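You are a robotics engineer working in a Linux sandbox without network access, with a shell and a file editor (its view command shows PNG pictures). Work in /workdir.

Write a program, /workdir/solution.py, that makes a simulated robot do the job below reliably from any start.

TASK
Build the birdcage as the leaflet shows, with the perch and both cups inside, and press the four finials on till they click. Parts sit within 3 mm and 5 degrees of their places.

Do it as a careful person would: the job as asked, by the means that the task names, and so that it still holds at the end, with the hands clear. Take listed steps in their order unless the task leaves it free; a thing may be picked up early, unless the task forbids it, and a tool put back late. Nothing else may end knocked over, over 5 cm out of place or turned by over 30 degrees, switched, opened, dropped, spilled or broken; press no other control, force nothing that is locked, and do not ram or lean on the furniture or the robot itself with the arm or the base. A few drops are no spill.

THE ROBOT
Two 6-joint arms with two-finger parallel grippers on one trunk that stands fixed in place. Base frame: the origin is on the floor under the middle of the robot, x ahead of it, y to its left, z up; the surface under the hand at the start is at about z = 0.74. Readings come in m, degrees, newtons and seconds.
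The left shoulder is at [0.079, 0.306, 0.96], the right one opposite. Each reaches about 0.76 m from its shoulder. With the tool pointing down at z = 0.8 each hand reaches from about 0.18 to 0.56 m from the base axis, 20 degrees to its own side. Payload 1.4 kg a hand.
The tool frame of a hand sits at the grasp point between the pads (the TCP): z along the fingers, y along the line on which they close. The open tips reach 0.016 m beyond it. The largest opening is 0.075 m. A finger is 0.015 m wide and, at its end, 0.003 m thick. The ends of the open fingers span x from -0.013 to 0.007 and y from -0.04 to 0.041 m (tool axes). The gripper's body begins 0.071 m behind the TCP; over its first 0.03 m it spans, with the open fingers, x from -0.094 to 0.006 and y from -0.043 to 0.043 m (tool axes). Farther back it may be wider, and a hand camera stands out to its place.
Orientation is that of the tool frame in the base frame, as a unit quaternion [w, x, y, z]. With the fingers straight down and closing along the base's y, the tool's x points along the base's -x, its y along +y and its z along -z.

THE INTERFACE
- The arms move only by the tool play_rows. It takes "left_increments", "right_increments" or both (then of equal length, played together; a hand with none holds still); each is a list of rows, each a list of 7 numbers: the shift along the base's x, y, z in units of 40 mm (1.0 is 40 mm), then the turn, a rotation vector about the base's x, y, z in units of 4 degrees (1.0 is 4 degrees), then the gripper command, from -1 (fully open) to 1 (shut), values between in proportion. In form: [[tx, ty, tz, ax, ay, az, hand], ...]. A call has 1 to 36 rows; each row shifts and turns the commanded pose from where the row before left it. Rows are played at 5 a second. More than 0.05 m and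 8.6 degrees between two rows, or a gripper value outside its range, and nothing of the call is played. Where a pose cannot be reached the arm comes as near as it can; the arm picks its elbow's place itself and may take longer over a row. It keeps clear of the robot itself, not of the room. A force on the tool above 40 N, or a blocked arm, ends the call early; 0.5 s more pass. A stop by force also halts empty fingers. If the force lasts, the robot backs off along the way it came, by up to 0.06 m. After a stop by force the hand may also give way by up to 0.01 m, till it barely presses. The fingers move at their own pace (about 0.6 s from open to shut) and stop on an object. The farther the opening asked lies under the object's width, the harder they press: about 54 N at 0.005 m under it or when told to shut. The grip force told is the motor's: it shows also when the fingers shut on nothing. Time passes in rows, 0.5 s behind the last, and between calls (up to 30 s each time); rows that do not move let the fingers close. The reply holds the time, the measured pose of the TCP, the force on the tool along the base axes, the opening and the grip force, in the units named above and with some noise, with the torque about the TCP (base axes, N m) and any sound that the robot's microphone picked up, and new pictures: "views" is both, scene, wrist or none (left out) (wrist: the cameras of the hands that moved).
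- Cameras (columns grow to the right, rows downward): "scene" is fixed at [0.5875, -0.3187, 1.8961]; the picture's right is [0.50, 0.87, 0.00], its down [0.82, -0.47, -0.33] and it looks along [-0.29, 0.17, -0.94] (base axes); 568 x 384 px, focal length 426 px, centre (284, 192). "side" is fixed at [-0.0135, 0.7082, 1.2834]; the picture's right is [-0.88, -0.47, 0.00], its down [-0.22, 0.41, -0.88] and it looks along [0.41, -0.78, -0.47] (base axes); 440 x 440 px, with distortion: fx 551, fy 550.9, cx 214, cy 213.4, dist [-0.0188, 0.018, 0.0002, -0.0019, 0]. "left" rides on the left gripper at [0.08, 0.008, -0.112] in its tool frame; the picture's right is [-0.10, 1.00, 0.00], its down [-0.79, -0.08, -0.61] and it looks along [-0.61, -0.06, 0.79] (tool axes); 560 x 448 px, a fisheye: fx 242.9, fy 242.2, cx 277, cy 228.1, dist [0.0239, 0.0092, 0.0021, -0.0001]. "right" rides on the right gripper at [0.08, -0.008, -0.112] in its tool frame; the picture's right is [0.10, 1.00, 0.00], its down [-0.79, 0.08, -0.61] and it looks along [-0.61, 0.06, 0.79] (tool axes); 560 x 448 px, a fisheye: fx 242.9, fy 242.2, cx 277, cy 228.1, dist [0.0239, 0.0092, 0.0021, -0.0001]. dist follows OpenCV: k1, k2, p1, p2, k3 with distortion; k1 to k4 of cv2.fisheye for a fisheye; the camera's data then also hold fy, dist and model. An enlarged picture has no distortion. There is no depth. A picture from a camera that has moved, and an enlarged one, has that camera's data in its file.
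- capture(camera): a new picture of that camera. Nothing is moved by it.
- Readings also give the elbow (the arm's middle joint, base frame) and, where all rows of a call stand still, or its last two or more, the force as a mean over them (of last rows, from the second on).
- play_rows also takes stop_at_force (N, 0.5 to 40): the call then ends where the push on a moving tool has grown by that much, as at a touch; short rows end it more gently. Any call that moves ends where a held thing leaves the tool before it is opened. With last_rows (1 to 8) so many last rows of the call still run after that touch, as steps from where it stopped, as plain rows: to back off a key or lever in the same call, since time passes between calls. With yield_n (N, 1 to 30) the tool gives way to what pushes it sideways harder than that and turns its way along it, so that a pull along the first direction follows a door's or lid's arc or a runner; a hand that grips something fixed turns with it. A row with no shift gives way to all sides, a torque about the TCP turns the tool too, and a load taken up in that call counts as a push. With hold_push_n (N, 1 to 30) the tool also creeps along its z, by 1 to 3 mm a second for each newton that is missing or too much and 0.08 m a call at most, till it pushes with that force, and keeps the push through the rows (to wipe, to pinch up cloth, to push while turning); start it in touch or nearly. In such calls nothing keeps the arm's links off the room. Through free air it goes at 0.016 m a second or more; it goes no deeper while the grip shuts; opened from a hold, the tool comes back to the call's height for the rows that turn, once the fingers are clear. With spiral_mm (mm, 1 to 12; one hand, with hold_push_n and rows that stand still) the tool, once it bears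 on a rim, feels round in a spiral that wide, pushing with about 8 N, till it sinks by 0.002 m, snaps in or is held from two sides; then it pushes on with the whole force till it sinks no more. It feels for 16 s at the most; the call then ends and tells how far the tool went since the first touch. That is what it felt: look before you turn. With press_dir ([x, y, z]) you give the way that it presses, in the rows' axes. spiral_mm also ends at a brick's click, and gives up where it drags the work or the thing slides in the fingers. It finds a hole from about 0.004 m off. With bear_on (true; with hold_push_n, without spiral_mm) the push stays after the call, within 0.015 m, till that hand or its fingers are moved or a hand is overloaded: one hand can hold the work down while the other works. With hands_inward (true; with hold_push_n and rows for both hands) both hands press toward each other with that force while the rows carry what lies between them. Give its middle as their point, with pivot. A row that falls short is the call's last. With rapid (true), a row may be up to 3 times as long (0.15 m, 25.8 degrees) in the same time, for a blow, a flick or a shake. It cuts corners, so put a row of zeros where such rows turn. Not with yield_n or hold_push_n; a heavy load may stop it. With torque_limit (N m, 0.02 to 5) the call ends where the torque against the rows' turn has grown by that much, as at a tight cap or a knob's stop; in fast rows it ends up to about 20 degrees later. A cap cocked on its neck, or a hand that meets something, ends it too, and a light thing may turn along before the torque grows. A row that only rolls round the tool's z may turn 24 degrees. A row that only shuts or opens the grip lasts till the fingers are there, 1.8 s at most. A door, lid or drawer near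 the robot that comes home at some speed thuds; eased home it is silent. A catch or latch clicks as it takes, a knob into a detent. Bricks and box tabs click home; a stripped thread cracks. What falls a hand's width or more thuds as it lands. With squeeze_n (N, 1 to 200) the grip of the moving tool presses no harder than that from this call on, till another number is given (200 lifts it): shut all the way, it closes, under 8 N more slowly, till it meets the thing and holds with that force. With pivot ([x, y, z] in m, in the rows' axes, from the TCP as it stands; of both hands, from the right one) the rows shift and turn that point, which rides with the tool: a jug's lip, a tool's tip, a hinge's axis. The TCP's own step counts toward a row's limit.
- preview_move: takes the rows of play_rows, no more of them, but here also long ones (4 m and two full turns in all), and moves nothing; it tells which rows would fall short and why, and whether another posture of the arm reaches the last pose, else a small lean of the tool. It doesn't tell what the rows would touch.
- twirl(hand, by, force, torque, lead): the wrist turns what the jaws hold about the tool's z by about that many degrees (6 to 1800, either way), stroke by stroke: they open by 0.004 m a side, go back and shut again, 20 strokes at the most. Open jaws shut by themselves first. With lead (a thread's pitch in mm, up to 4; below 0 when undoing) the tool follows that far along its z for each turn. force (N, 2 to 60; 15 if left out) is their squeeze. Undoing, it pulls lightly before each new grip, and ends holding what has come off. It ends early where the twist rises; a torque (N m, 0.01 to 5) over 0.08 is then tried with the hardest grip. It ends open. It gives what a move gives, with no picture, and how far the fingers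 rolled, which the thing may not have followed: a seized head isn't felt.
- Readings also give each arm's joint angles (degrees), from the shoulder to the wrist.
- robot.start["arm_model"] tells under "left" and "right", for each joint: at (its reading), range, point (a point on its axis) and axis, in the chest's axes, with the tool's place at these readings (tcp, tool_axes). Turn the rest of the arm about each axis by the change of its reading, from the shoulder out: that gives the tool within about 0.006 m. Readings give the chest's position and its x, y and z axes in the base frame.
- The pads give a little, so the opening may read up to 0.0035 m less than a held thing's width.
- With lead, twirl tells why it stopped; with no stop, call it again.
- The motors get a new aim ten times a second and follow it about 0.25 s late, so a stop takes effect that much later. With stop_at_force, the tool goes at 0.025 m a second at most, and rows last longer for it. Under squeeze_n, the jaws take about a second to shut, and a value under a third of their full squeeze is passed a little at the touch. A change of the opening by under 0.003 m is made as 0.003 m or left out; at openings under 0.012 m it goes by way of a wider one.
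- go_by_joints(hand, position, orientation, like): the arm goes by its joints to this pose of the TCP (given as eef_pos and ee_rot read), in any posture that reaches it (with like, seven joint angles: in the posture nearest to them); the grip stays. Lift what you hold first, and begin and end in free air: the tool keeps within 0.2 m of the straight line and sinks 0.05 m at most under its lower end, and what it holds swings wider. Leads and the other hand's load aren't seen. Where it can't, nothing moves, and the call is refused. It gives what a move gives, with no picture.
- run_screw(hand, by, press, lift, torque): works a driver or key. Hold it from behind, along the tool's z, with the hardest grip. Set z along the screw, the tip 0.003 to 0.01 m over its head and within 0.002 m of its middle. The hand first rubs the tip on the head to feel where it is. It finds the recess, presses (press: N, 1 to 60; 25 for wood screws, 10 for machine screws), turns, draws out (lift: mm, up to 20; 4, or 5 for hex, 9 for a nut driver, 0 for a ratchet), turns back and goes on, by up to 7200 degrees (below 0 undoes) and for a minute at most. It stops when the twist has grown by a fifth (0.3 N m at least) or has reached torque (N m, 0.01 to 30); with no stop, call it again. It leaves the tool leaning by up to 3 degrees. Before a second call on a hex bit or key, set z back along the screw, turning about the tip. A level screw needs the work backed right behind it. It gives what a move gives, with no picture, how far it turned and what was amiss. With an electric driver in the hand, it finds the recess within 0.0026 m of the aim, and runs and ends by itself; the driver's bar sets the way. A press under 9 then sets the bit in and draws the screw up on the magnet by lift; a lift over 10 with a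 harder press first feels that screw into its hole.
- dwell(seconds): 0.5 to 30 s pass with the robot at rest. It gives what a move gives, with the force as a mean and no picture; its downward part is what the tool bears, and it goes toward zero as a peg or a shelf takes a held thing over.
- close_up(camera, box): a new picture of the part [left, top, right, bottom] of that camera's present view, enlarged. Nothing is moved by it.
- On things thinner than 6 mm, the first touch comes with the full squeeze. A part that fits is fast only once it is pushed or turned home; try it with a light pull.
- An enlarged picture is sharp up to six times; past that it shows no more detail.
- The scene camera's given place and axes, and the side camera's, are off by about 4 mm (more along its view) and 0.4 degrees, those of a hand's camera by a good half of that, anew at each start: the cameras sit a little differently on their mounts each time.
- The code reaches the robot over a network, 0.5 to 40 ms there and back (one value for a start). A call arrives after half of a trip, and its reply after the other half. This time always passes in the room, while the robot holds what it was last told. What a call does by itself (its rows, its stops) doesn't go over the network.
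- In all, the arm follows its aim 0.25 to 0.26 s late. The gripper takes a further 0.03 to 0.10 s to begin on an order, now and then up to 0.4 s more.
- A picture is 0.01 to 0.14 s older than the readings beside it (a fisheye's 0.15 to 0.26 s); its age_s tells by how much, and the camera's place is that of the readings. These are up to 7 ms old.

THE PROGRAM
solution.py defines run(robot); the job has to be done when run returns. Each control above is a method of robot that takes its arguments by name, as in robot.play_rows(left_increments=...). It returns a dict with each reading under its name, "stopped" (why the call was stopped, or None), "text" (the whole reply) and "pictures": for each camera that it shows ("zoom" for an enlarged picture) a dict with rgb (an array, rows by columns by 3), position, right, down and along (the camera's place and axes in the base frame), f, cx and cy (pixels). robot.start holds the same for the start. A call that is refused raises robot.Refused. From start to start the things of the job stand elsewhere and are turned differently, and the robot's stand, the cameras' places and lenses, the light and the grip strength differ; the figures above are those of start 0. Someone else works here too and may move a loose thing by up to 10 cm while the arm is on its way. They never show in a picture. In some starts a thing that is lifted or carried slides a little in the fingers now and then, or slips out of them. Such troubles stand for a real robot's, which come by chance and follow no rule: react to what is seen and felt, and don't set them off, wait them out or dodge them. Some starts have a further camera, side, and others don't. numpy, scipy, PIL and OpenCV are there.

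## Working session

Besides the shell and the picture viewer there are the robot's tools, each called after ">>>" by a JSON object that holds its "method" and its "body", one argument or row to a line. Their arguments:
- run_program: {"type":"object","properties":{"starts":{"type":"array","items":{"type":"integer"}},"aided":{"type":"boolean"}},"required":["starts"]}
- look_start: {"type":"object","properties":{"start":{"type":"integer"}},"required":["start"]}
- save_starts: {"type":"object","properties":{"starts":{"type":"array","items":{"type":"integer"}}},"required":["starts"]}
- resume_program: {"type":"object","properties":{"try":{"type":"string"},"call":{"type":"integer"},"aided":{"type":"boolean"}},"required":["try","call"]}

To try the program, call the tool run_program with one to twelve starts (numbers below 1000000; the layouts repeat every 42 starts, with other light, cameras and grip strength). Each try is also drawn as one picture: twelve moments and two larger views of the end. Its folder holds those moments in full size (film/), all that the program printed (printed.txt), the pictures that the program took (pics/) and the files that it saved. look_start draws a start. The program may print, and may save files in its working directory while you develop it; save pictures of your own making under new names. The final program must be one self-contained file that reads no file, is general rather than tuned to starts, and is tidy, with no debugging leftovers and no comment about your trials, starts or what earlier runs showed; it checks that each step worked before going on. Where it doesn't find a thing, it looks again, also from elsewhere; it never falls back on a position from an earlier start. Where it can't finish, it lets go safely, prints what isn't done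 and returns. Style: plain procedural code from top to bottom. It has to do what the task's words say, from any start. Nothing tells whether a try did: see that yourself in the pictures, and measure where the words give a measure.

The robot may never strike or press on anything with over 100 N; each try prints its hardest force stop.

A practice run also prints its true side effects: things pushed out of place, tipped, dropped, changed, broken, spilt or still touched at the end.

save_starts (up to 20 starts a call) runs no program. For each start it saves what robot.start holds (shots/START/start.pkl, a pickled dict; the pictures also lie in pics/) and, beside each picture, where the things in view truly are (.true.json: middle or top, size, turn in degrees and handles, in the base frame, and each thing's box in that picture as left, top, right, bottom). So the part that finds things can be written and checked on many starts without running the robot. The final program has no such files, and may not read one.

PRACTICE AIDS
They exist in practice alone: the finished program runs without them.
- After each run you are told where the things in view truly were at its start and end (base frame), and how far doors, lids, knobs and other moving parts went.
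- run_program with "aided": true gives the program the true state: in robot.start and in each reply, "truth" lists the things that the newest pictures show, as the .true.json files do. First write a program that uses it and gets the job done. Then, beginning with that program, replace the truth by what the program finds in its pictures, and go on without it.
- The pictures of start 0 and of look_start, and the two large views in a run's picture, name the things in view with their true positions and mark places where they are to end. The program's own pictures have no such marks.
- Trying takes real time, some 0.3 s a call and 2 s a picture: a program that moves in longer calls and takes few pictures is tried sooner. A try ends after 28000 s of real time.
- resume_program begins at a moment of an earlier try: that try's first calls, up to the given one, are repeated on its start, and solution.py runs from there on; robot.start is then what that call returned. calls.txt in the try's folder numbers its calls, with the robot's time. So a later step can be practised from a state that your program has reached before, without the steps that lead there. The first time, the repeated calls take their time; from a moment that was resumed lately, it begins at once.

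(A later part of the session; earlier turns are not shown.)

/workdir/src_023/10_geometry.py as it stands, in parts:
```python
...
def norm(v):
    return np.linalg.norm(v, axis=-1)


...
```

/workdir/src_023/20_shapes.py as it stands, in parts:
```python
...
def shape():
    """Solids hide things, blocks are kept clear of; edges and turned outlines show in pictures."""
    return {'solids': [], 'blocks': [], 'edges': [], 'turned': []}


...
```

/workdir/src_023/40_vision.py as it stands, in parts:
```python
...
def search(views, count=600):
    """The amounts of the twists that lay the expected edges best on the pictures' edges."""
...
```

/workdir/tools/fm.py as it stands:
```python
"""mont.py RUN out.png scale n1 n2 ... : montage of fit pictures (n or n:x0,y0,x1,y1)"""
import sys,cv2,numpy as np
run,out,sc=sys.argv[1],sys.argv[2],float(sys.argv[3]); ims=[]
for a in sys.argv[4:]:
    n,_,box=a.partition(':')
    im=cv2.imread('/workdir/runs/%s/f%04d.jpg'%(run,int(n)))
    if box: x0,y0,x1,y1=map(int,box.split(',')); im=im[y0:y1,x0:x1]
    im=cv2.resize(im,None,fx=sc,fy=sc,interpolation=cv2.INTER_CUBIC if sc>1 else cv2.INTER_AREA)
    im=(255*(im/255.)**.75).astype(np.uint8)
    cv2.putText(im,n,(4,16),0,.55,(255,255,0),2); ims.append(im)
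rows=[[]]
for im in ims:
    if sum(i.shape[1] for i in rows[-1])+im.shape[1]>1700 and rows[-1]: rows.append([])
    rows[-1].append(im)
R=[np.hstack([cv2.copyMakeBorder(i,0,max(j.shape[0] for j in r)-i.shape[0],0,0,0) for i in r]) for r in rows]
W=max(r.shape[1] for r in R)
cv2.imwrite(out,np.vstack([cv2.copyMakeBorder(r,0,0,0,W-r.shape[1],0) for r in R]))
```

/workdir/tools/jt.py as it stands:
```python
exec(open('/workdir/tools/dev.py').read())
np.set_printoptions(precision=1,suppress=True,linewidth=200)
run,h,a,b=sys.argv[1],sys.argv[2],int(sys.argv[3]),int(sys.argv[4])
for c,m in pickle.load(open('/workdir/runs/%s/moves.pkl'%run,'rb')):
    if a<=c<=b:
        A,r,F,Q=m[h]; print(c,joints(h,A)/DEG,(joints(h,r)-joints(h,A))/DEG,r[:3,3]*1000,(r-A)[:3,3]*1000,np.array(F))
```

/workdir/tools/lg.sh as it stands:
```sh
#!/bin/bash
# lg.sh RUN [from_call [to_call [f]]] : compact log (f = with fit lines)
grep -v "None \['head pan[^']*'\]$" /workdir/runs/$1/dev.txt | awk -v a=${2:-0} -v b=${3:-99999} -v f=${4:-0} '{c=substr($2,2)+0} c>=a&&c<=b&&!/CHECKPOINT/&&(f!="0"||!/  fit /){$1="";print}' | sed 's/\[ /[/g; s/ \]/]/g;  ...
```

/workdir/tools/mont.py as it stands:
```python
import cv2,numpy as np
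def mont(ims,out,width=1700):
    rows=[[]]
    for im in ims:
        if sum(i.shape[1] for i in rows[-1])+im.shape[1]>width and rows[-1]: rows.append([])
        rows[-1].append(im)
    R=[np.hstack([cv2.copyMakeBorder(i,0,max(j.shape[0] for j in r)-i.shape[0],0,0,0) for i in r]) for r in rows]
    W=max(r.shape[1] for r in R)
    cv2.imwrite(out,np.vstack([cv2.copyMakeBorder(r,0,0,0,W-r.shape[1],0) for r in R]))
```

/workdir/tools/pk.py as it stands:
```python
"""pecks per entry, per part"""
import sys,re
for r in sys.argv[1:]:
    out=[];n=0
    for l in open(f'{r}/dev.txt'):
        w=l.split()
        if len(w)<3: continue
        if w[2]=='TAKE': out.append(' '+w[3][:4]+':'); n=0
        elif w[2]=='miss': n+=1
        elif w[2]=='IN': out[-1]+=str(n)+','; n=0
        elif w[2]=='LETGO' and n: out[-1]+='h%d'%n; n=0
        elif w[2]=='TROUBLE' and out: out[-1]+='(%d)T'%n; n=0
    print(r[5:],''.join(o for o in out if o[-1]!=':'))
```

View /workdir/runs/023_start99/film.png

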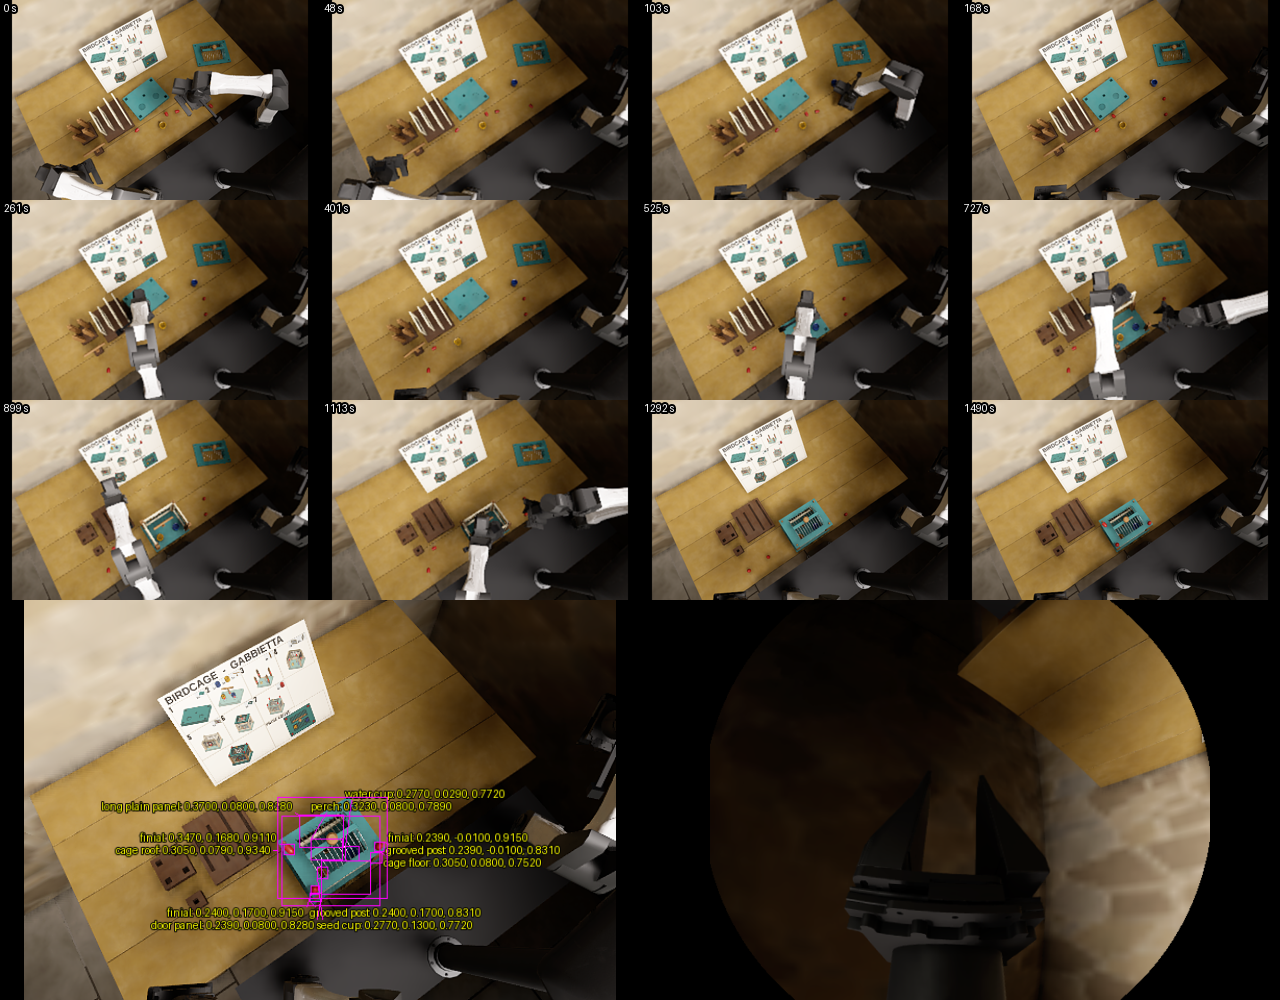

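```bash
cd /workdir; W=170 tools/lg.sh 023_start99 1100 1140 f | grep -E "see_load|genexpr|miss|IN|CLICK|LETGO|TAKE|SLID" | cut -c1-170;  python3 tools/fm.py 023_start99 my/a.png 3 997:210,130,350,270 999:210,130,350,270 956:210,130,350,270 976:210,130,350,270 ; python3 tools/fm.py 023_start99 my/b.png 1.4 1005 1009; python3 -c "
import cv2,numpy as np
a=cv2.imread('my/a.png');b=cv2.imread('my/b.png');W=max(a.shape[1],b.shape[1])
cv2.imwrite('my/a.png',np.vstack([cv2.copyMakeBorder(x,0,0,0,W-x.shape[1],0) for x in (a,b)]))"; python3 tools/jt.py 023_start99 right 1029 1050
```

```text
#1105 TAKE finial 2 left 4.00 [-71 60 63 43 -3 18]>[-23 12 103 51 4 -24] to [368 170 902]/0
#1118 fit 1216 seen<see_load ['finial'] x1 share .47 n 40 [.3 0 .1] [0 -0 -0]
#1118 fit 1217 seen<<genexpr> ['finial'] x1 share .84 n 38 [3.4 -.3 .4] [-.2 -3.8 -.1]
#1118 fit 1218 seen<<genexpr> ['finial'] x1 share .87 n 39 [5 -.5 6] [-.2 -.7 -.1]
#1118 fit 1219 seen<<genexpr> ['finial'] x1 share .91 n 50 [6.5 -.6 13.8] [-.2 3.1 -.2]
#1118 SLID finial 2 [6.5 -.6 -6.2] [-.2 3.1 -.2]
#1121 fit 1221 seen<see_load ['finial'] x2 share .67 n 96 [-1.8 .2 1.1] [0 1.7 0]
#1121 fit 1222 miss<g ['post'] x2 share .85 n 212 [-.1 .1 0] [.1 0 -0]
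#1121 miss [-1.99 .58 0] ['post 4', 'roof'] [-2 .6 7.1] [-.1 1.9 .1] F [2.3 -.6 1.1]
#1125 IN [.1 -.8 -6.3] [-.1 -.1 -.2] F [1.8 -1.4 5.2]
#1134 CLICK False over lowest -2.6
#1134 LETGO finial 2 [1.3 -.8 -4.5] [0 -.7 -.3] [-3.3 1.5 9.9]
#1138 fit 1225 seen<<genexpr> ['finial'] x1 share .74 n 42 [-5.9 -.8 -11.4] [1.8 6.8 -0]
#1138 fit 1226 seen<<genexpr> ['finial'] x1 share .69 n 40 [-5.5 -1 -11.7] [1.1 5.8 -0]
#1138 fit 1227 seen<<genexpr> ['finial'] x1 share .66 n 42 [-5.8 -.8 -11.5] [1.7 6.5 -0]
#1138 TAKE finial 3 left 4.00 [35 19 139 9 5 -28]>[-41 -13 127 53 -5 32] to [238 169 902]/-165
1029 [ 18.7  17.4 131.6  26.9  16.2 -68.3] [-0.  -0.1  0.3 -0.4  0.1 -0.6] [ 320.5 -204.   786.5] [-0.   0.  -0.5] [ 0.9 -0.8 -1. ]
1030 [ 55.9  10.7  96.7  60.7  10.7 -30.7] [-0.2 -0.1 -0.2  0.1  0.4 -0.2] [239.9 -17.8 960.6] [0.3 0.7 1.3] [-0.3  0.7  2.4]
1032 [ 55.6   9.8 101.   56.8  11.1 -31.2] [-0.1  0.   0.1  0.   0.2  0.1] [238.4 -22.6 944.7] [-0.1 -0.5 -0.5] [1.7 1.9 1.8]
1035 [ 55.5  10.3 102.3  54.9  11.4 -31.1] [-0.  -0.4  0.5 -0.3 -0.1 -0.1] [239.1 -21.3 937.4] [-0.1 -1.   0.1] [ 0.  -0.2  0.2]
1036 [ 55.5  10.4 102.8  54.3  11.4 -31.1] [ 0.1 -0.3  0.5 -0.4 -0.1 -0.1] [238.8 -20.6 934.1] [-0.4 -0.4 -0.4] [0.5 1.2 2.1]
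1037 [ 55.5  10.5 103.3  53.6  11.4 -31.1] [-0.1 -0.4  0.  -0.2 -0.   0. ] [240.  -19.8 933.7] [0.8 0.3 2. ] [1.3 1.1 8.6]
1038 [ 55.5  10.6 103.5  53.7  11.3 -31.1] [-0.1 -0.7  0.1 -0.4  0.2 -0. ] [239.7 -20.2 933.4] [1.  1.1 3.4] [ 0.3  1.1 10.8]
1039 [ 55.5  10.8 103.7  53.7  11.2 -31.1] [-0.2 -0.9  0.  -0.6  0.4 -0.1] [240.  -20.2 933.1] [1.7 2.2 5.1] [-0.3  0.9 15.2]
1040 [ 55.5  11.  103.9  53.7  11.1 -31.2] [-0.1 -1.  -0.3 -0.4  0.4 -0.2] [239.7 -19.9 932.8] [1.8 3.5 6.7] [-1.1 -1.5 14.8]
1041 [ 55.5  11.2 104.1  53.7  11.  -31.2] [-0.1 -1.  -0.6 -0.4  0.5 -0. ] [239.7 -19.5 932.4] [2.1 4.9 8.2] [-1.1 -1.7 18.9]
1042 [ 55.6  11.4 104.3  53.6  11.  -31.2] [-0.1 -1.5 -0.3 -0.8  0.5 -0. ] [239.8 -19.9 932. ] [2.6 5.4 9.8] [-1.  -1.2 22.2]
1043 [ 55.6  11.6 104.5  53.5  10.9 -31.2] [-0.1 -1.2 -0.7 -0.6  0.6 -0.2] [240.2 -20.  930. ] [3.3 6.1 9.8] [-2.1 -1.6 22.4]
1044 [ 55.6  11.9 105.   53.1  10.8 -31.3] [-0.2 -1.4 -0.6 -0.5  0.7 -0.1] [239.6 -21.1 927.1] [ 3.   5.8 10.4] [-1.5 -1.6 24.7]
1045 [ 55.6  12.2 105.7  52.4  10.8 -31.3] [-0.3 -1.6 -0.5 -0.5  0.8 -0. ] [239.1 -22.4 923.2] [ 2.8  5.3 11. ] [-1.9 -3.5 25.3]
1046 [ 55.6  12.5 106.5  51.5  10.7 -31.3] [-0.2 -1.  -1.   0.7  0.5 -0.3] [237.9 -25.9 916.6] [2.  2.5 9.7] [-1.  -3.7 24.3]
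1047 [ 55.6  11.3 106.3  49.8  11.4 -31. ] [-0.3 -0.6 -0.6  2.  -0.1 -0.2] [237.8 -24.9 919.8] [-1.3 -5.1  5.3] [-1.3 -1.1 15.4]
1048 [ 55.6  11.  105.4  51.1  11.4 -31.1] [-0.4 -0.4  0.2  0.9  0.  -0.3] [238.6 -24.9 921. ] [-0.5 -5.   0.8] [-2.3 -3.7  3.9]
1049 [ 55.6  11.  105.4  51.1  11.4 -31.1] [-0.2 -0.3  0.2  0.6 -0.5 -0.5] [239.8 -24.3 920.8] [ 0.7 -4.4  0.6] [-0.2 -3.1  4.8]
1050 [ 55.5   9.8  99.8  57.8  11.4 -31.1] [-0.1  0.1  0.4 -0.5 -0.2 -0.3] [240.6 -20.8 948.3] [ 1.4 -0.3 -1.9] [ 0.3  0.8 -0.6]
```

View /workdir/my/a.png

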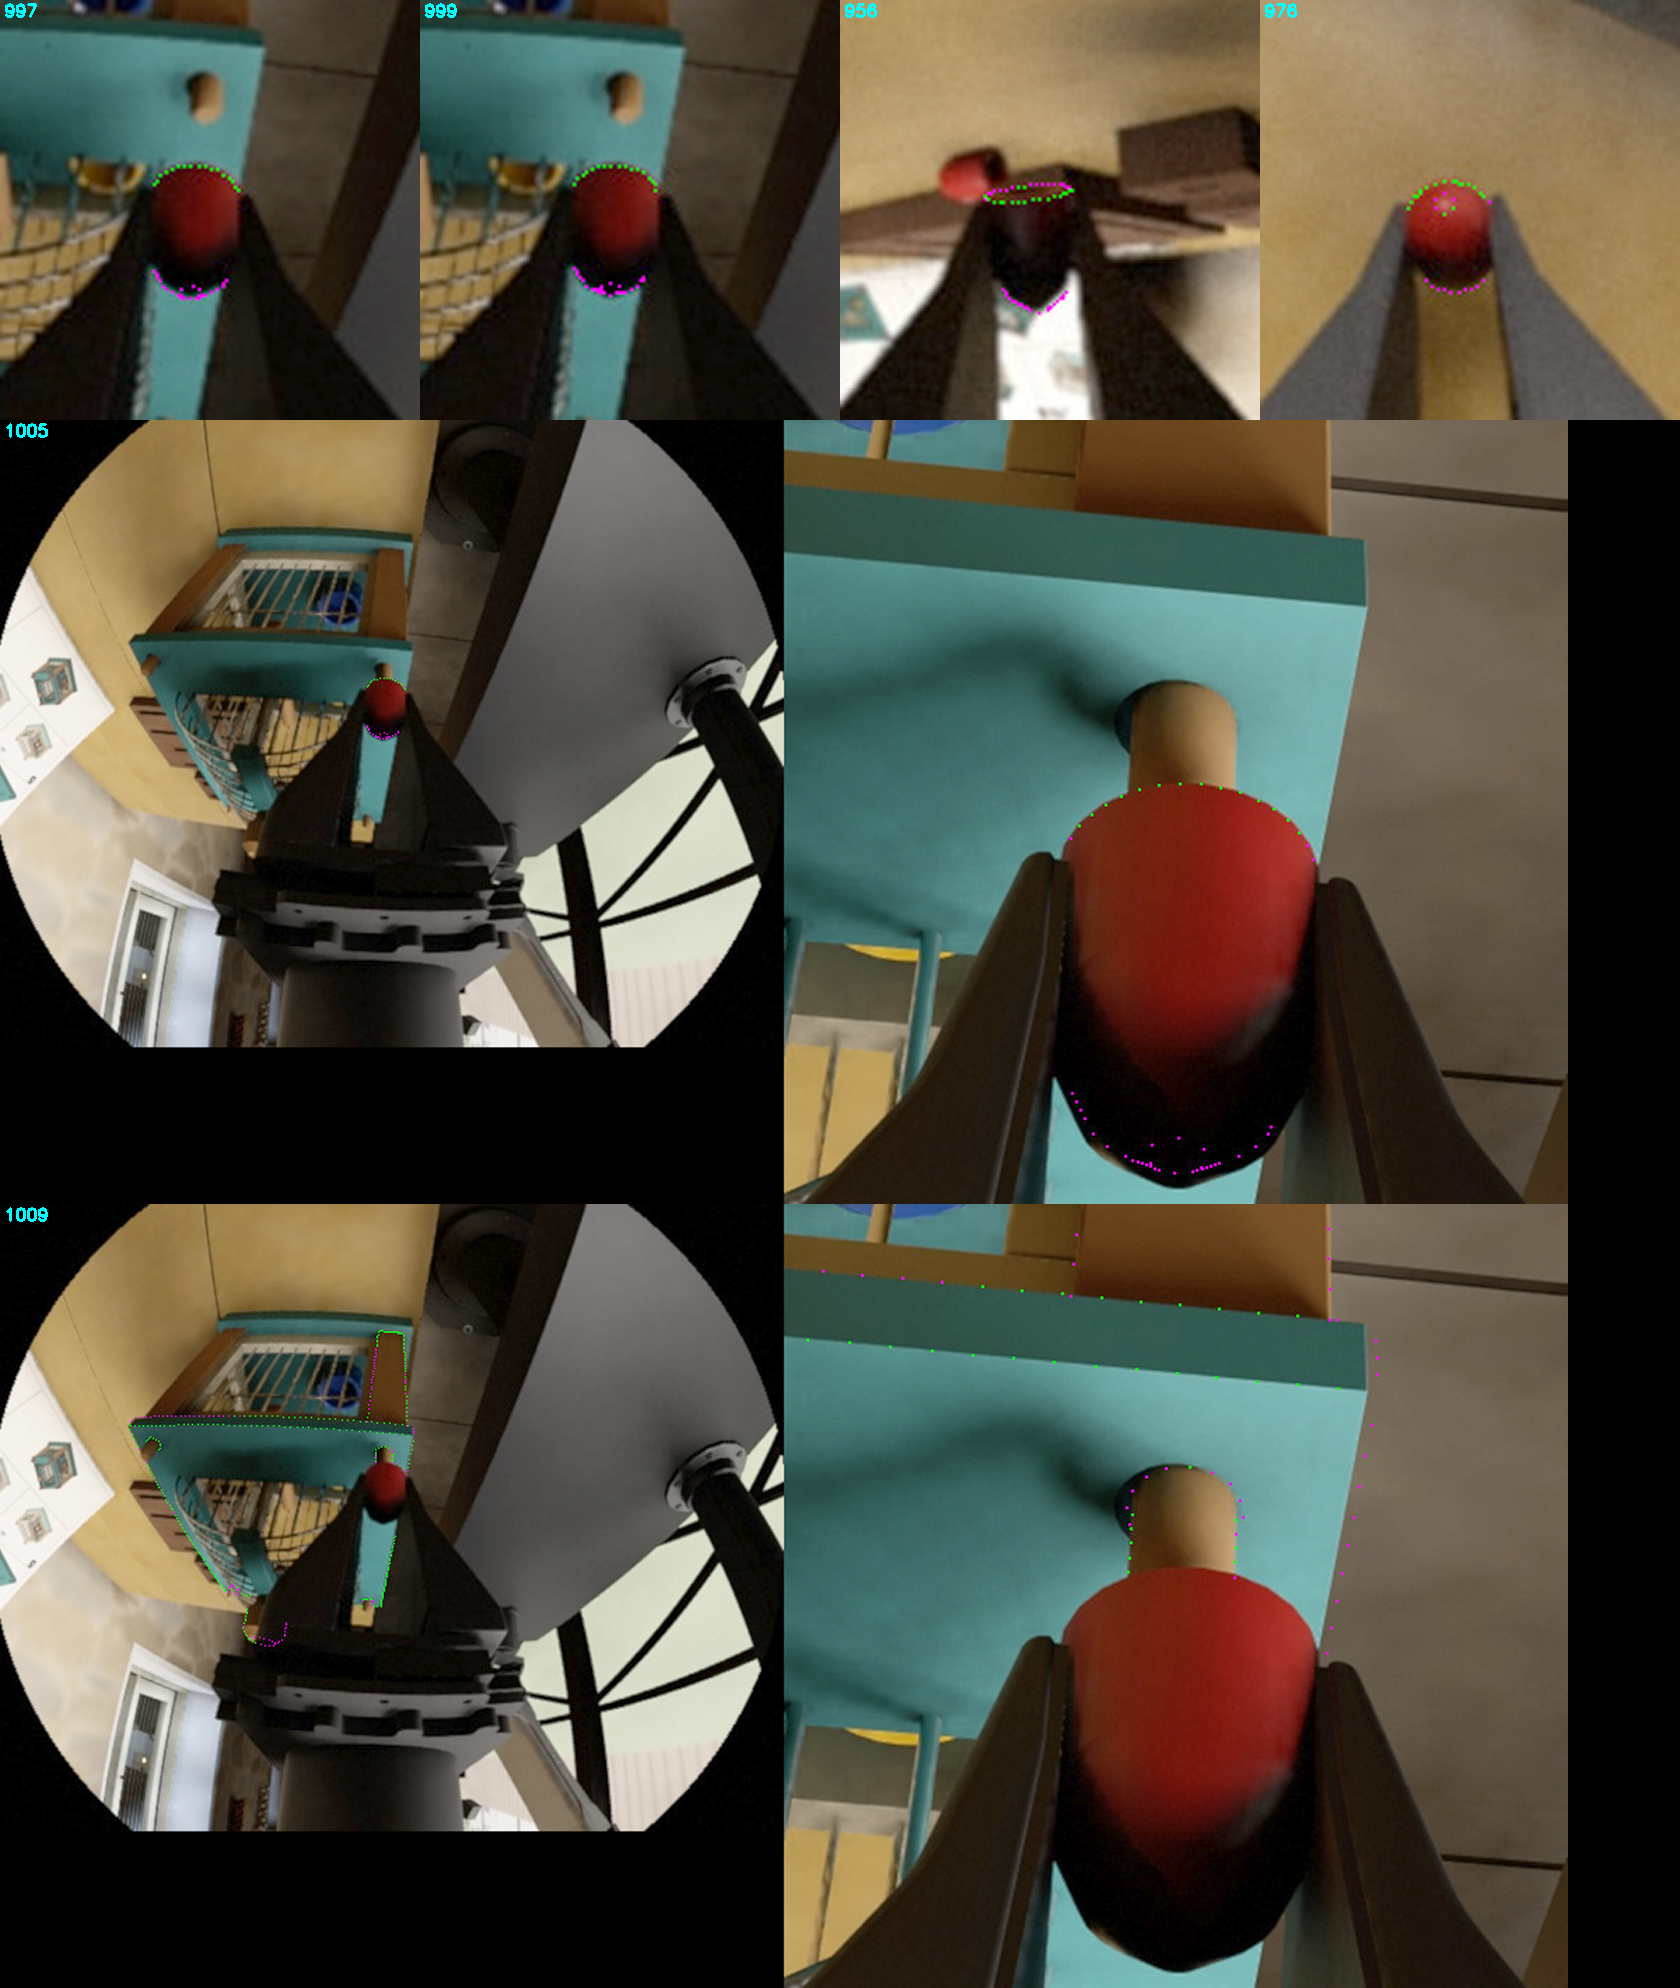

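```bash
cd /workdir; cat src/15_colours.py; python3 tools/pk.py runs/019* runs/022* runs/023*; for r in 019_start2 019_start20 019_start3 022_start97 022_start102 023_start98 023_start99; do W=120 tools/lg.sh $r | awk '/TAKE/{f=($0~/finial/)} f&&/ IN |CLICK/{printf "%s | ", $0} END{print ""}' | sed 's/#[0-9]* //g; s/\] \[[^]]*\] F/] F/g; s/over lowest//g'; done; W=170 tools/lg.sh 023_start98 555 563 f | grep -v "locate<"
```

```text
# ---------------------------------------------------------------- how the materials look

# Hue, its half width and soft rim (degrees); least and most saturation; least and most brightness.
HUES = {'teal': (176, 28, 14, 0.2, 1.0, 0.06, 9), 'red': (0, 12, 8, 0.5, 1.0, 0.06, 9),
        'blue': (228, 20, 12, 0.25, 1.0, 0.02, 9), 'yellow': (39, 11, 8, 0.62, 1.0, 0.1, 9),
        'wood': (27, 8, 6, 0.42, 1.0, 0.08, 9), 'cream': (45, 180, 1, 0.0, 0.42, 0.3, 9),
        'brown': (14, 14, 8, 0.3, 0.8, 0.03, 0.7), 'black': (0, 180, 1, 0.0, 1.0, 0.001, 0.22),
        'tenon': (50, 35, 25, 0.22, 1.0, 0.06, 9)}      # wood in the light that the teal floor throws back
COLOURS = list(HUES)
FAINT = 0.12         # an edge of this slope counts half
FULL_EDGE = 190      # the value of a clear edge in the 8-bit edge maps
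PIXEL_NOISE = 1.0


019_start2  seed:1, wate:1, perc:1, post:1, post:2, post:1, post:1, long:2,2,h1 shor:2,2,h1 shor:2,2,h1 door:2,2,h1 roof:2,2,2,2,h1 fini:1, fini:1, fini:1, fini:1,
019_start20  floo:(0)T seed:1, wate:1, perc:2, post:1, post:1, post:2, post:1, long:2,2,h1 shor:2,2,h1 shor:7,2,h1 door:2,2,h1 roof:2,2,3,2,h1 fini:1, fini:1, fini:1, fini:1,
019_start3  seed:1, wate:1, perc:1, post:1, post:2, post:4, post:1, long:2,2,h1 shor:2,2,h1 shor:5,2,h1 door:2,2,h1 roof:2,2,3,2,h1 fini:1, fini:1, fini:1, fini:1,
019_start36  seed:1, wate:2, perc:1, post:1, post:1, post:3,(0)T post:1, post:1, long:2,2,h1 shor:2,2,h1 shor:2,2,h1 door:2,2,h1 roof:2,2,2,2,h1 fini:(0)T(0)T(0)T(0)T(0)T(0)T(0)T(0)T
022_start102  seed:4, wate:1, perc:1, post:2, post:1, post:2, post:1, long:2,2,h1 shor:5,2,h1 shor:2,2,h1 door:2,2,h1 roof:2,2,2,2,h1 fini:1, fini:1, fini:1, fini:1,
022_start97  seed:1, wate:1, perc:1, post:1, post:1, post:(0)T post:4, post:1, long:2,2,h1 shor:(3)T6,2,h1 shor:2,2,h1 door:2,2,h1 roof:2,2,3,2,h1 fini:1, fini:1, fini:1, fini:1,
022_start98  seed:1, wate:1, perc:1, post:1, post:(13)T(13)T(12)T(0)T(0)T post:(0)T post:1, post:(0)T post:(0)T post:(0)T post:(0)T post:(0)T post:(0)T post:(0)T(0)T
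022_start99  seed:1, wate:1, perc:1, post:1, post:2, post:1, post:1, long:(13)T2,4,(4)T7,2,(4)T(0)T long:(0)T long:(0)T shor:4,3,h4 long:(0)T long:(0)T long:(0)T long:(0)T long:(0)T long:(0)T long:(13)T(0)T
023_start103  seed:1, wate:1, perc:2, post:1, post:2, post:3, post:1, long:2,2,h1 shor:4,2,h1 shor:(1)T(1)T shor:(1)T(0)T(0)T
023_start105  seed:1, wate:1, perc:2, post:1, post:1, post:1, post:1, long:2,2,h1 shor:2,2,h1(0)T shor:2,2,h1 shor:2,2,h1 door:2,2,h1 roof:2,2,2,2,h1 fini:1,(0)T fini:1,(0)T fini:1,(0)T fini:1, fini:1, fini:1,(0)T fini:1,(0)T fini:1,(0)T fini:1,(0)T fini:1,(0)T fini:1,(0)T fini:1,(0)T(0)T
023_start98  seed:1, wate:1, perc:2, post:1, post:2, post:9, post:1, long:2,2,h1 shor:2,2,h1 shor:2,2,h1(0)T shor:2,2,h1 door:2,2,h1 roof:2,2,2,2,h1 fini:1, fini:1, fini:1, fini:1,
023_start99  fini:(0)T seed:1, wate:1, perc:2, post:2, post:1, post:1, post:1, long:2,2,h1 shor:4,2,h1 shor:2,2,h1 door:2,2,(4)T2,2,(4)T4,2,h1 roof:2,2,2,2,h1 fini:1,(0)T fini:(0)T fini:1,(0)T fini:1, fini:1,(0)T(0)T(0)T(0)T(0)T(0)T(0)T(0)T
IN [.1 -.1 -6.2] F [-.3 -1.8 .9] | CLICK True  1.5 | IN [1 -1 -6.4] F [0 -.7 1] | CLICK True  -1.0 | IN [.6 0 -6.8] F [-.5 0 0] | CLICK True  -.2 | IN [.1 .4 -6.9] F [1.1 6.5 1.1] | CLICK True  1.2 | 
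IN [.5 .3 -5.3] F [-.8 0 .6] | CLICK True  1.2 | IN [1.9 -.3 -4.3] F [.7 -2 13.2] | CLICK True  -2.1 | IN [.5 -0 -7.5] F [.7 .1 .3] | CLICK True  .4 | IN [.1 -.4 -6.5] F [1.2 .2 .5] | CLICK True  1.0 | 
IN [.1 1.2 -6.6] F [-.1 -.1 1.1] | CLICK True  2.3 | IN [.4 .7 -6.6] F [-.5 .8 1.2] | CLICK True  1.3 | IN [.6 .7 -6.3] F [-.2 .9 1.2] | CLICK True  .3 | IN [.8 .3 -6.1] F [-.2 -.5 .6] | CLICK True  .3 | 
IN [-.7 .2 -6.7] F [-.1 .8 -.5] | CLICK True  1.9 | IN [-.6 .2 -7.2] F [.5 .1 .5] | CLICK True  .8 | IN [.4 -.2 -6.9] F [2.3 .3 -.1] | CLICK True  .5 | IN [.8 -.2 -5.6] F [-.2 .1 1.1] | CLICK True  .2 | 
IN [0 .6 -7.4] F [.2 -.3 1.4] | CLICK True  .9 | IN [.1 1.4 -6.8] F [0 .7 1.4] | CLICK True  .6 | IN [-.9 .6 -7.4] F [2 3.8 1.1] | CLICK True  .6 | IN [1.8 1.4 -6.6] F [-2.7 -4.5 .1] | CLICK True  1.5 | 
IN [.8 0 -7.2] F [.7 0 1.7] | CLICK True  .9 | IN [.9 .6 -6.9] F [-.4 -1.1 .9] | CLICK True  .1 | IN [-0 -.6 -7.8] F [.9 .1 1.2] | CLICK True  1.3 | IN [.5 .4 -6.5] F [.7 .3 .7] | CLICK True  .3 | 
IN [.5 1.9 -5.1] F [1.3 1.1 8.6] | CLICK False  -5.0 | IN [.1 -.8 -6.3] F [1.8 -1.4 5.2] | CLICK False  -2.6 | IN [-.6 -1 -7.5] F [-.3 0 .9] | CLICK True  -.4 | IN [-.3 -.2 -6.4] F [0 -1.1 .7] | CLICK True  2.0 | 
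#559 fit 442 seen<see_load ['short panel'] x2 share .55 n 296 [0 -.1 1.2] [-.4 .5 -.3]
#559 fit 443 seen<<genexpr> ['short panel'] x2 share .52 n 299 [-1.5 3.2 6] [1.4 .4 .9]
#559 fit 444 seen<<genexpr> ['short panel'] x2 share .60 n 258 [-2.3 2.9 -2.9] [-.9 .4 -.5]
#559 fit 445 seen<<genexpr> ['short panel'] x2 share .53 n 249 [-1.1 5.3 4.5] [1.7 .9 1]
#559 miss [-.17 .14 -0] [-.2 .1 -.6] [-.5 .4 -.2] F [-.9 1.2 8.2]
#559 LETGO short panel 2 [-.2 .1 -.6] [-.5 .4 -.2] [-.9 1.2 8.2]
#563 fit 447 seen<check_seat ['short panel'] x1 share .67 n 213 [-1.1 2.3 1.9] [.4 -.4 1.3]
#563 fit 448 seen<<genexpr> ['short panel'] x1 share .73 n 211 [-1.4 3.3 3.7] [1.4 -.8 1.3]
#563 fit 449 seen<<genexpr> ['short panel'] x1 share .73 n 211 [-1.4 3.4 3.8] [1.4 -.8 1.3]
#563 fit 450 seen<<genexpr> ['short panel'] x1 share .73 n 212 [-1.5 3.4 3.8] [1.5 -.7 1.4]
#563 TROUBLE the short panel 2 does not sit right
```

```bash
cd /workdir; cat src/60_survey.py
```

```text
# ---------------------------------------------------------------- finding things from above

WORK_AREA = ((0.16, 0.76), (-0.8, 0.62))      # in x and in y


def landing(cam, points, height, bases):
    """The spots on the table, or on top of one of the bases, that show at these points from this height over them."""
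    pixels = project(cam, points)
    spots = on_level(cam, pixels, TABLE + height)
    for part, T in sorted(bodies_of(bases), key=lambda body: body[1][2, 3]):
        low, high = part['blocks'][0]
        higher = on_level(cam, pixels, T[2, 3] + high[2] + height)
        local = apply(inv(T), higher)
        spots = np.where(((local > low) & (local < high))[..., :2].all(-1, keepdims=True), higher, spots)
    return spots - height * Z


def covered(cam, points, bases=()):
    """Which points are out of the picture, or show behind or in front of a known thing other than the bases."""
    beyond = landing(cam, points, 2 * MM, bases) + 2 * MM * Z
    screens = [PLATFORM] + bodies_of(THINGS) + cam['screens']
    return ~in_frame(cam, project(cam, points)) | hidden(cam['T'][:3, 3], beyond, screens)


def scan(cam, bodies, yaws, count, bases):
    """The likeliest few places for bodies that are given in a frame standing on the table."""
    size = norm(corners_of(bodies)[:, :2]).max()
    cell, grain = (0.11, 0.005) if size > 0.05 else (0.05, 0.002)
    colours = np.unique(np.hstack([part['edges'][:, 12] for part, _ in bodies])).astype(int)
    fits = np.max([colour_map(cam, COLOURS[c]) for c in colours], 0)
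    coloured = on_level(cam, np.argwhere(fits > 0.3)[:, ::-1], TABLE + 0.01)[:, :2]
    shifts = np.array(list(itertools.product(np.arange(-0.55 * cell, 0.55 * cell, grain), repeat=2)))
    found = []
    for middle in itertools.product(*(np.arange(low, high, cell) + cell / 2 for low, high in WORK_AREA)):
        if (np.abs(coloured - middle).max(1) < cell / 2 + size / 4).sum() < (100 if size > 0.05 else 2):
            continue
        spots = np.c_[shifts + middle, np.full(len(shifts), TABLE + 0.008)]
        free = shifts[~covered(cam, spots, bases)]
        level = int(np.clip(np.log2(grain * cam['f'] / norm(spots[0] - cam['T'][:3, 3])) + 0.6, 0, 3))
        for yaw in yaws if len(free) else []:
            moved = [(part, place(*middle, TABLE, yaw) @ T) for part, T in bodies]
            e = expected_edges(cam, moved, [], np.eye(6)[:2])
            pick = RNG.permutation(len(e['pixels']))[:200]
            if len(pick) > 20:
                score = match(cam, e, pick, free, level) / (len(pick) + 10)
                found.append((score.max(), *(free[score.argmax()] + middle), yaw))
    best = []
    for _, x, y, yaw in sorted(found, reverse=True):
        if len(best) < count and all(np.hypot(x - T[0, 3], y - T[1, 3]) > min(size, 0.04) for T in best):
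            best.append(place(x, y, TABLE, yaw))
    return best


def overlap(cam, part, T):
    """How well a body's silhouette and the patch of its colour round it cover each other, from 0 to 1."""
    hull = cv2.convexHull((project(cam, corners_of([(part, T)])) * 16).astype(np.int32))
    inside = cv2.fillConvexPoly(np.zeros(cam['rgb'].shape[:2], np.float32), hull, 1, shift=4)
    size = int(np.sqrt(inside.sum()) / 3) * 2 + 1
    seen = colour_map(cam, COLOURS[int(part['edges'][0, 12])]) * cv2.dilate(inside, np.ones((size, size)))
    return np.minimum(seen, inside).sum() / (np.maximum(seen, inside).sum() + 1)


def examine(robot, source, cam, guess, variants, favour=0.0):
    """Fit each variant of a thing to a close-up round a guess: the best one's share, index and place."""
    bodies = [[(part, guess @ T) for part, T in variant] for variant in variants]
    zoom = enlarged(robot, source, cam, corners_of(sum(bodies, [])))
    size = norm(corners_of(variants[0])[:, :2]).max()
    ahead = unit(guess[:3, 3] - cam['T'][:3, 3])
    twists = np.vstack([freedom(guess, (4, 4, 0), (0, 0, min(0.3 / size, 20))), np.r_[ahead * 6 * MM, 0, 0, 0]])
    fits = [fit([zoom], variant, twists, [PLATFORM] + bodies_of(THINGS)) for variant in bodies]
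    covers = [overlap(zoom, variant[0][0], f['move'] @ variant[0][1]) for f, variant in zip(fits, bodies)]
    k = int(np.argmax(np.array([f['share'] for f in fits]) + 2.5 * np.array(covers) + favour))
    T = fits[k]['move'] @ guess
    T = place(*on_level(cam, project(cam, T[:3, 3]), guess[2, 3]), yaw_of(T))
    return max(fits[k]['share'], covers[k] - 0.3), k, T


def rests_of(name):
    """The ways a loose thing may lie on the table: the yaws to scan, and the poses to tell apart up close."""
    if name in FINIALS or name in CUPS and name in FALLEN:
        return np.arange(0, 360, 45), [turn(a * DEG * Z) @ lying(name) for a in range(0, 360, 60)] + [np.eye(4)]
    yaws = {'floor': np.arange(0, 180, 8), 'roof': np.arange(0, 180, 8), 'leaflet': np.arange(-15, 16, 5)}
    return yaws.get(name, [0]), [np.eye(4)] + [turn(np.pi * Z)] * (name == 'floor')


def parts_on(name):
    return {'rack': {part: IN_RACK[part] for part in racked()}, 'floor': PLACED}.get(name, {})


def enter(name, T):
    THINGS.update({name: T, **{part: T @ seat for part, seat in parts_on(name).items()}})


def spot(robot, source, cam, names):
    """Look for things of one kind in a picture, and enter those that are found."""
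    names = [name for name in names if name not in [*THINGS, *PLACED, *in_hand()]]
    if not names:
        return
    yaws, rests = rests_of(names[0])
    variants = [[(shape_of(name), rest @ T) for name, T in {names[0]: np.eye(4), **parts_on(names[0])}.items()]
                for rest in rests]
    bases = [base for base in ('floor', 'rack', 'roof') if base in THINGS and FALLEN & {*names} & {*CUPS, *FINIALS}]
    doubtful = []
    for guess in scan(cam, variants[0], np.array(yaws) * DEG, len(names) + 3, bases):
        point = guess[:3, 3] + 0.008 * Z
        if names and not covered(cam, point[None], bases)[0]:
            guess[:3, 3] = landing(cam, point, 0.008, bases)
            share, k, T = examine(robot, source, cam, guess, variants)
            if share > 0.55 and vacant(T):
                enter(names.pop(0), T @ rests[k])
            elif share > 0.35 and not any(norm((tried - T)[:2, 3]) < 0.025 for tried in SPOILT):
                doubtful.append((share, T, rests[k]))
    for _, T, rest in sorted(doubtful, key=lambda d: -d[0]):
        if names and vacant(T):
            enter(names.pop(0), T @ rest)


def vacant(T):
    """Whether no known thing takes up this spot."""
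    return gap(carried(T, np.array([[0, 0, 0.008, 0.0]])), bodies_of(THINGS)) > 3 * MM


def from_above(robot):
    cam = camera(robot.capture(camera='scene')['pictures']['scene'])
    return dict(cam, screens=arm_bodies('left') + arm_bodies('right'))


def spot_all(robot, source, cam):
    for names in (['floor'], ['roof'], ['leaflet'], ['rack'], ['water cup'], FINIALS, ['seed cup']):
        spot(robot, source, cam, names)


def in_hand():
    return [arm['load'][0] for arm in ARMS.values() if arm['load']]


def racked():
    """The parts that ought to stand in the rack."""
    return [name for name in IN_RACK if name not in [*PLACED, *FALLEN, *in_hand()]]


def missing():
    return [name for name in ['floor', 'rack', 'roof', *IN_RACK, *CUPS, *FINIALS] if name not in [*THINGS, *in_hand()]]


def footing(name, T):
    """The level frame under a thing at this pose, on the table or on whatever it has landed on."""
    level = corners_of([(shape_of(name), T)])[:, 2].min()
    return place(*apply(T, grip_of(name)['point'])[:2], level if level > TABLE + 6 * MM else TABLE, yaw_of(T))


def loose():
    return [name for name in ['roof', *CUPS, *FINIALS] if name in THINGS and name not in PLACED
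            and (name in FALLEN or footing(name, THINGS[name])[2, 3] == TABLE)]


def forget_moved(robot, cam):
    """Forget the loose things that a picture from above no longer shows at their places."""
    for name in loose():
        T = THINGS.pop(name)
        guess = footing(name, T)
        if covered(cam, guess[None, :3, 3] + 0.008 * Z)[0] \
                or examine(robot, 'scene', cam, guess, [[(shape_of(name), inv(guess) @ T)]])[0] > 0.4:
            THINGS[name] = T


def survey(robot, anew=False):
    """Find whatever is not known, from above and failing that with the hands' cameras."""
    if missing() or anew:
        for hand in ARMS:
            park(robot, hand)
        cam = from_above(robot)
        forget_moved(robot, cam)
        spot_all(robot, 'scene', cam)
    for x, y in itertools.product((0.45, 0.28, 0.6), (-0.15, -0.45, 0.15)):
        hand = 'left' if y > 0 else 'right'
        options = viewpoints(hand, (x, y, TABLE), (0.22, 0.3), 0.045) if missing() and not ARMS[hand]['load'] else []
        if len(options):
            park(robot, other(hand))
            travel(robot, hand, options[np.argmax(leeway(options) + RNG.normal(size=len(options)) * 0.1)])
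            spot_all(robot, hand, snapshot(robot, hand))
    for name in [name for name in missing() if name in IN_RACK and 'rack' in THINGS]:
        FALLEN.discard(name)        # it may have dropped back into its slot, which the hand will see
        THINGS[name] = THINGS['rack'] @ IN_RACK[name]
    if missing():
        raise Trouble('nowhere to be seen: ' + ', '.join(missing()))


def wake(robot):
    for table in (THINGS, PLACED, FALLEN, SPOILT):
        table.clear()
    for hand in SIDE:
        T = reading(robot.start, hand)
        ARMS[hand] = {'aim': T, 'grip': -1.0, 'load': None, 'heard': '', 'error': np.zeros(len(ERROR_SPREAD)),
                      'doubt': np.diag(ERROR_SPREAD ** 2), 'looked from': joints(hand, T)}
    take_readings(robot.start)
    for hand in SIDE:
        find_mount(hand, robot.start['pictures'][hand])
```

```bash
cd /workdir; for s in 98 99 103 105; do echo == $s; W=120 tools/lg.sh 023_start$s | awk '/TAKE/{f=($0~/post|perch|cup/)} f&&/TAKE|miss|TOUCH| IN /' | sed 's/\] \[[^]]*\] F/] F/g; s/miss \[[^]]*\]/miss/; s/ to \[.*//' | awk '/TAKE/{printf "\n"} {$1="";printf "%s;", $0}' | awk 'gsub(/miss/,"miss")>1' | cut -c1-900; done
```

```text
== 98
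 TAKE perch left 3.99 [-12 18 122 39 -16 79]>[-55 48 72 53 12 -52]; TOUCH [1 8.1 -1.6] F [.7 -3.9 8.3]; miss [-0 7.9 -0] F [.7 -3.9 8.3]; miss [2.6 1.4 -0] F [2.5 -4 7.5]; IN [.2 .5 -7.2] F [1.5 -1.6 1.3];
 TAKE post 2 left 2.09 [-15 36 86 73 37 -108]>[-47 59 46 45 -27 37]; TOUCH [5.2 -3.5 -2.2] F [2.1 -.3 9.6]; miss [7.1 -2.5 .3] F [2.1 -.3 9.6]; miss [.7 2.3 .3] F [2.3 -1.6 7.5]; IN [1.3 .1 -5.3] F [.2 .1 -.1];
 TAKE post 3 left 3.91 [-11 29 94 34 4 -8]>[-40 45 68 53 -20 49]; TOUCH [5.8 .7 -1.2] F [2.8 -1.9 7.9]; miss [5.7 .1 -.2] F [2.8 -1.9 7.9]; miss [1.9 -.4 -.3] F [2.4 -1.5 8.9]; miss [.8 -1.4 -.7] F [.6 -.3 14.5]; miss [-.1 0 -.1] F [2 -1 7.6]; miss [-.6 -.1 -.2] F [2.7 -1.7 7.2]; miss [.2 -.9 -.1] F [2.2 -.9 8.3]; miss [-.6 -1.6 -.6] F [2.6 -.9 11.4]; miss [-.6 1 -.4] F [1.8 -.3 10.3]; miss [.3 .8 -.1] F [1.6 -.5 7.5]; IN [1.2 -2.3 -7.1] F [.9 -.5 -.6];
== 99
 TAKE perch left 4.00 [24 26 109 36 10 -67]>[-43 21 116 32 -7 45]; TOUCH [6.1 .6 -1.4] F [-3.2 1.3 10.2]; miss [7 -0 .1] F [-3.2 1.3 10.2]; miss [1.6 1.2 .2] F [.3 .7 9.6]; IN [-.9 .1 -6.9] F [-1 .1 .8];
 TAKE post 1 left 3.68 [11 36 81 59 0 99]>[-57 24 99 52 0 -58]; TOUCH [-1 6.9 -2.6] F [.8 0 13.8]; miss [-.7 7.3 .7] F [.8 0 13.8]; miss [1.4 1.1 1.1] F [1.6 -.6 8.8]; IN [-.2 -.1 -7.7] F [.3 -.3 .4];
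== 103
 TAKE perch left 4.00 [-1 20 121 45 11 -89]>[-48 43 82 53 7 -45]; TOUCH [-.2 6.8 -1.7] F [1.6 -1.9 10.1]; miss [.1 6.9 0] F [1.6 -1.9 10.1]; miss [1.1 1.9 .1] F [1.9 -1.5 8.7]; IN [.5 .9 -8] F [-1 0 .9];
 TAKE post 2 left 2.92 [-7 36 86 70 40 -97]>[-42 50 62 44 -30 42]; TOUCH [4.4 -1.9 -.8] F [3.4 -1 9.5]; miss [3.4 -1.4 -.3] F [3.4 -1 9.5]; miss [.7 1.4 -.2] F [1 .7 8.9]; IN [1.9 -0 -7] F [3 -1.9 1];
 TAKE post 3 left 3.83 [-4 32 91 38 2 -2]>[-33 40 75 56 -21 56]; TOUCH [5.2 -.7 .6] F [2.9 -1.1 7.5]; miss [6.2 3.7 -.1] F [2.9 -1.1 7.5]; miss [1.1 2.6 -.5] F [2.3 -1.2 12.5]; miss [2 -.7 -.4] F [-2.6 2 8.3]; IN [.7 -1.6 -7.3] F [.6 -.4 .6];
== 105
 TAKE perch left 4.00 [34 10 132 29 6 -56]>[-40 22 115 31 4 -40]; TOUCH [-2.2 6.3 -1.9] F [.8 -.3 14.4]; miss [-2 7.1 -0] F [.8 -.3 14.4]; miss [-.1 2.3 -.1] F [-.4 .1 10.7]; IN [.4 -.7 -7.3] F [.2 .3 1.3];
```

```bash
cd /workdir; grep -h "WORK" runs/023*/dev.txt; python3 - <<'E'
import glob,re
for r in sorted(glob.glob('/workdir/runs/0[12][0-9]_*')):
    if r[-12:-8].strip('/_s')<'019' and '/019' not in r and '/02' not in r: continue
    try: L=open(r+'/dev.txt').read().split('\n')
    except: continue
    out=[]
    for i,l in enumerate(L):
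        if '<check_seat' in l or 'check_seat<' in l:
            m=re.search(r"\['(.*?)'\] x\d share (\S+) n (\d+) \[(.*?)\] \[(.*?)\]",l)
            if not m: continue
            import numpy as np
            d=np.linalg.norm(list(map(float,m[4].split())))
            res=next(x for x in L[i+1:] if '  fit ' not in x)
            s='%s %s/%s d%.1f%s'%(m[1][:3],m[2][1:],m[3],d,'' if 'SITS' in res else '!')
            if float(m[2])<.55 or d>2.5 or 'SITS' not in res: out.append(s)
    print(r[14:],'; '.join(out))
E
```

```text
  54.8 #28 WORK [320. -40. 740.]/0
  59.8 #28 WORK [320.  60. 740.]/0
  58.1 #28 WORK [ 320. -100.  740.]/0
  60.0 #28 WORK [300.  80. 740.]/-90
019_start2 
019_start20 see .54/124 d0.4; lon .46/243 d0.9; lon .45/266 d3.4; lon .40/285 d5.4; lon .44/269 d3.4; sho .65/215 d2.7; doo .43/323 d0.5; doo .44/319 d2.8; doo .43/317 d2.8; doo .43/319 d2.9
019_start3 wat .48/117 d0.1; wat .50/115 d0.3; wat .50/115 d0.2; wat .50/115 d0.4; pos .53/152 d0.5; doo .54/263 d0.4
019_start36 wat .53/142 d0.6; pos .46/151 d1.1!; pos .64/150 d3.1!; pos .65/150 d3.1!; pos .64/150 d3.1!; doo .48/324 d0.8; doo .41/324 d3.2; doo .40/324 d3.0; doo .48/324 d1.0
020_start0 
020_start12 
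020_start26 
020_start7 
021_start36 
022_start102 see .54/111 d0.5; sho .52/245 d0.4
022_start97 lon .45/261 d0.7; doo .52/267 d0.6
022_start98 
022_start99 see .50/132 d1.5; wat .39/132 d0.6; pos .12/151 d1.2; sho .52/251 d1.0
023_start103 lon .51/262 d0.7; sho .54/193 d1.5
023_start105 lon .42/251 d0.5; sho .49/167 d1.1!; doo .40/324 d0.6; fin .76/80 d3.2; fin .06/101 d1.4!
023_start98 see .50/124 d0.6; pos .52/153 d0.9; sho .67/213 d3.2!; doo .54/262 d0.3
023_start99 see .45/132 d1.3; sho .49/244 d0.2; fin .03/90 d0.2!; fin .15/90 d0.5!; fin .53/90 d0.4
```

```bash
cd /workdir; for f in $(grep -l "slipped out" runs/0*/dev.txt | grep -v 020_); do r=$(basename $(dirname $f)); echo == $r; W=190 tools/lg.sh $r | grep -B3 "slipped out" | grep -v "^--" | sed 's/the commanded pose is.*//' | cut -c1-150; done | head -80
```

```text
== 014_start20
#168 TAKE seed cup right 3.84 [17 65 57 36 0 3]>[47 33 110 39 27 -88] to [268 -10 756]/120
#179 held .0354 [.4 .7 -1.7]
#180 !! play_rows stopped in row 7 (right hand): the held thing left the tool; 
#180 TROUBLE the seed cup slipped out of the fingers
== 017_start11
#149 TAKE floor right 3.40 [55 36 110 33 -4 -105]>[34 47 90 47 4 49] to [320 -40 740]/75
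#159 held .0627 [.8 2.6 -6.8]
#160 !! play_rows stopped in row 4 (right hand): the held thing left the tool; 
#160 TROUBLE the floor slipped out of the fingers
#1117 TAKE roof right 3.94 [-21 48 75 45 -16 52]>[43 11 96 53 1 -1] to [323 -40 894]/-105
#1125 held .025 [.4 .5 -3]
#1126 !! play_rows stopped in row 7 (right hand): the held thing left the tool; 
#1126 TROUBLE the roof slipped out of the fingers
== 019_start20
#152 TAKE floor left 3.04 [-23 66 53 60 -5 -114]>[-55 54 76 55 2 37] to [320 20 740]/0
#162 held .0626 [.5 -.1 -6]
#163 !! play_rows stopped in row 10 (left hand): the held thing left the tool; 
#163 TROUBLE the floor slipped out of the fingers
== 019_start36
#649 REST finial 1 ('[2.3 1.1 0] [0 0 -.2]', 'stands')
#658 held .0167 [-.8 .5 -2.1]
#659 !! play_rows stopped in row 7 (right hand): the held thing left the tool; 
#659 TROUBLE the finial 1 slipped out of the fingers
```

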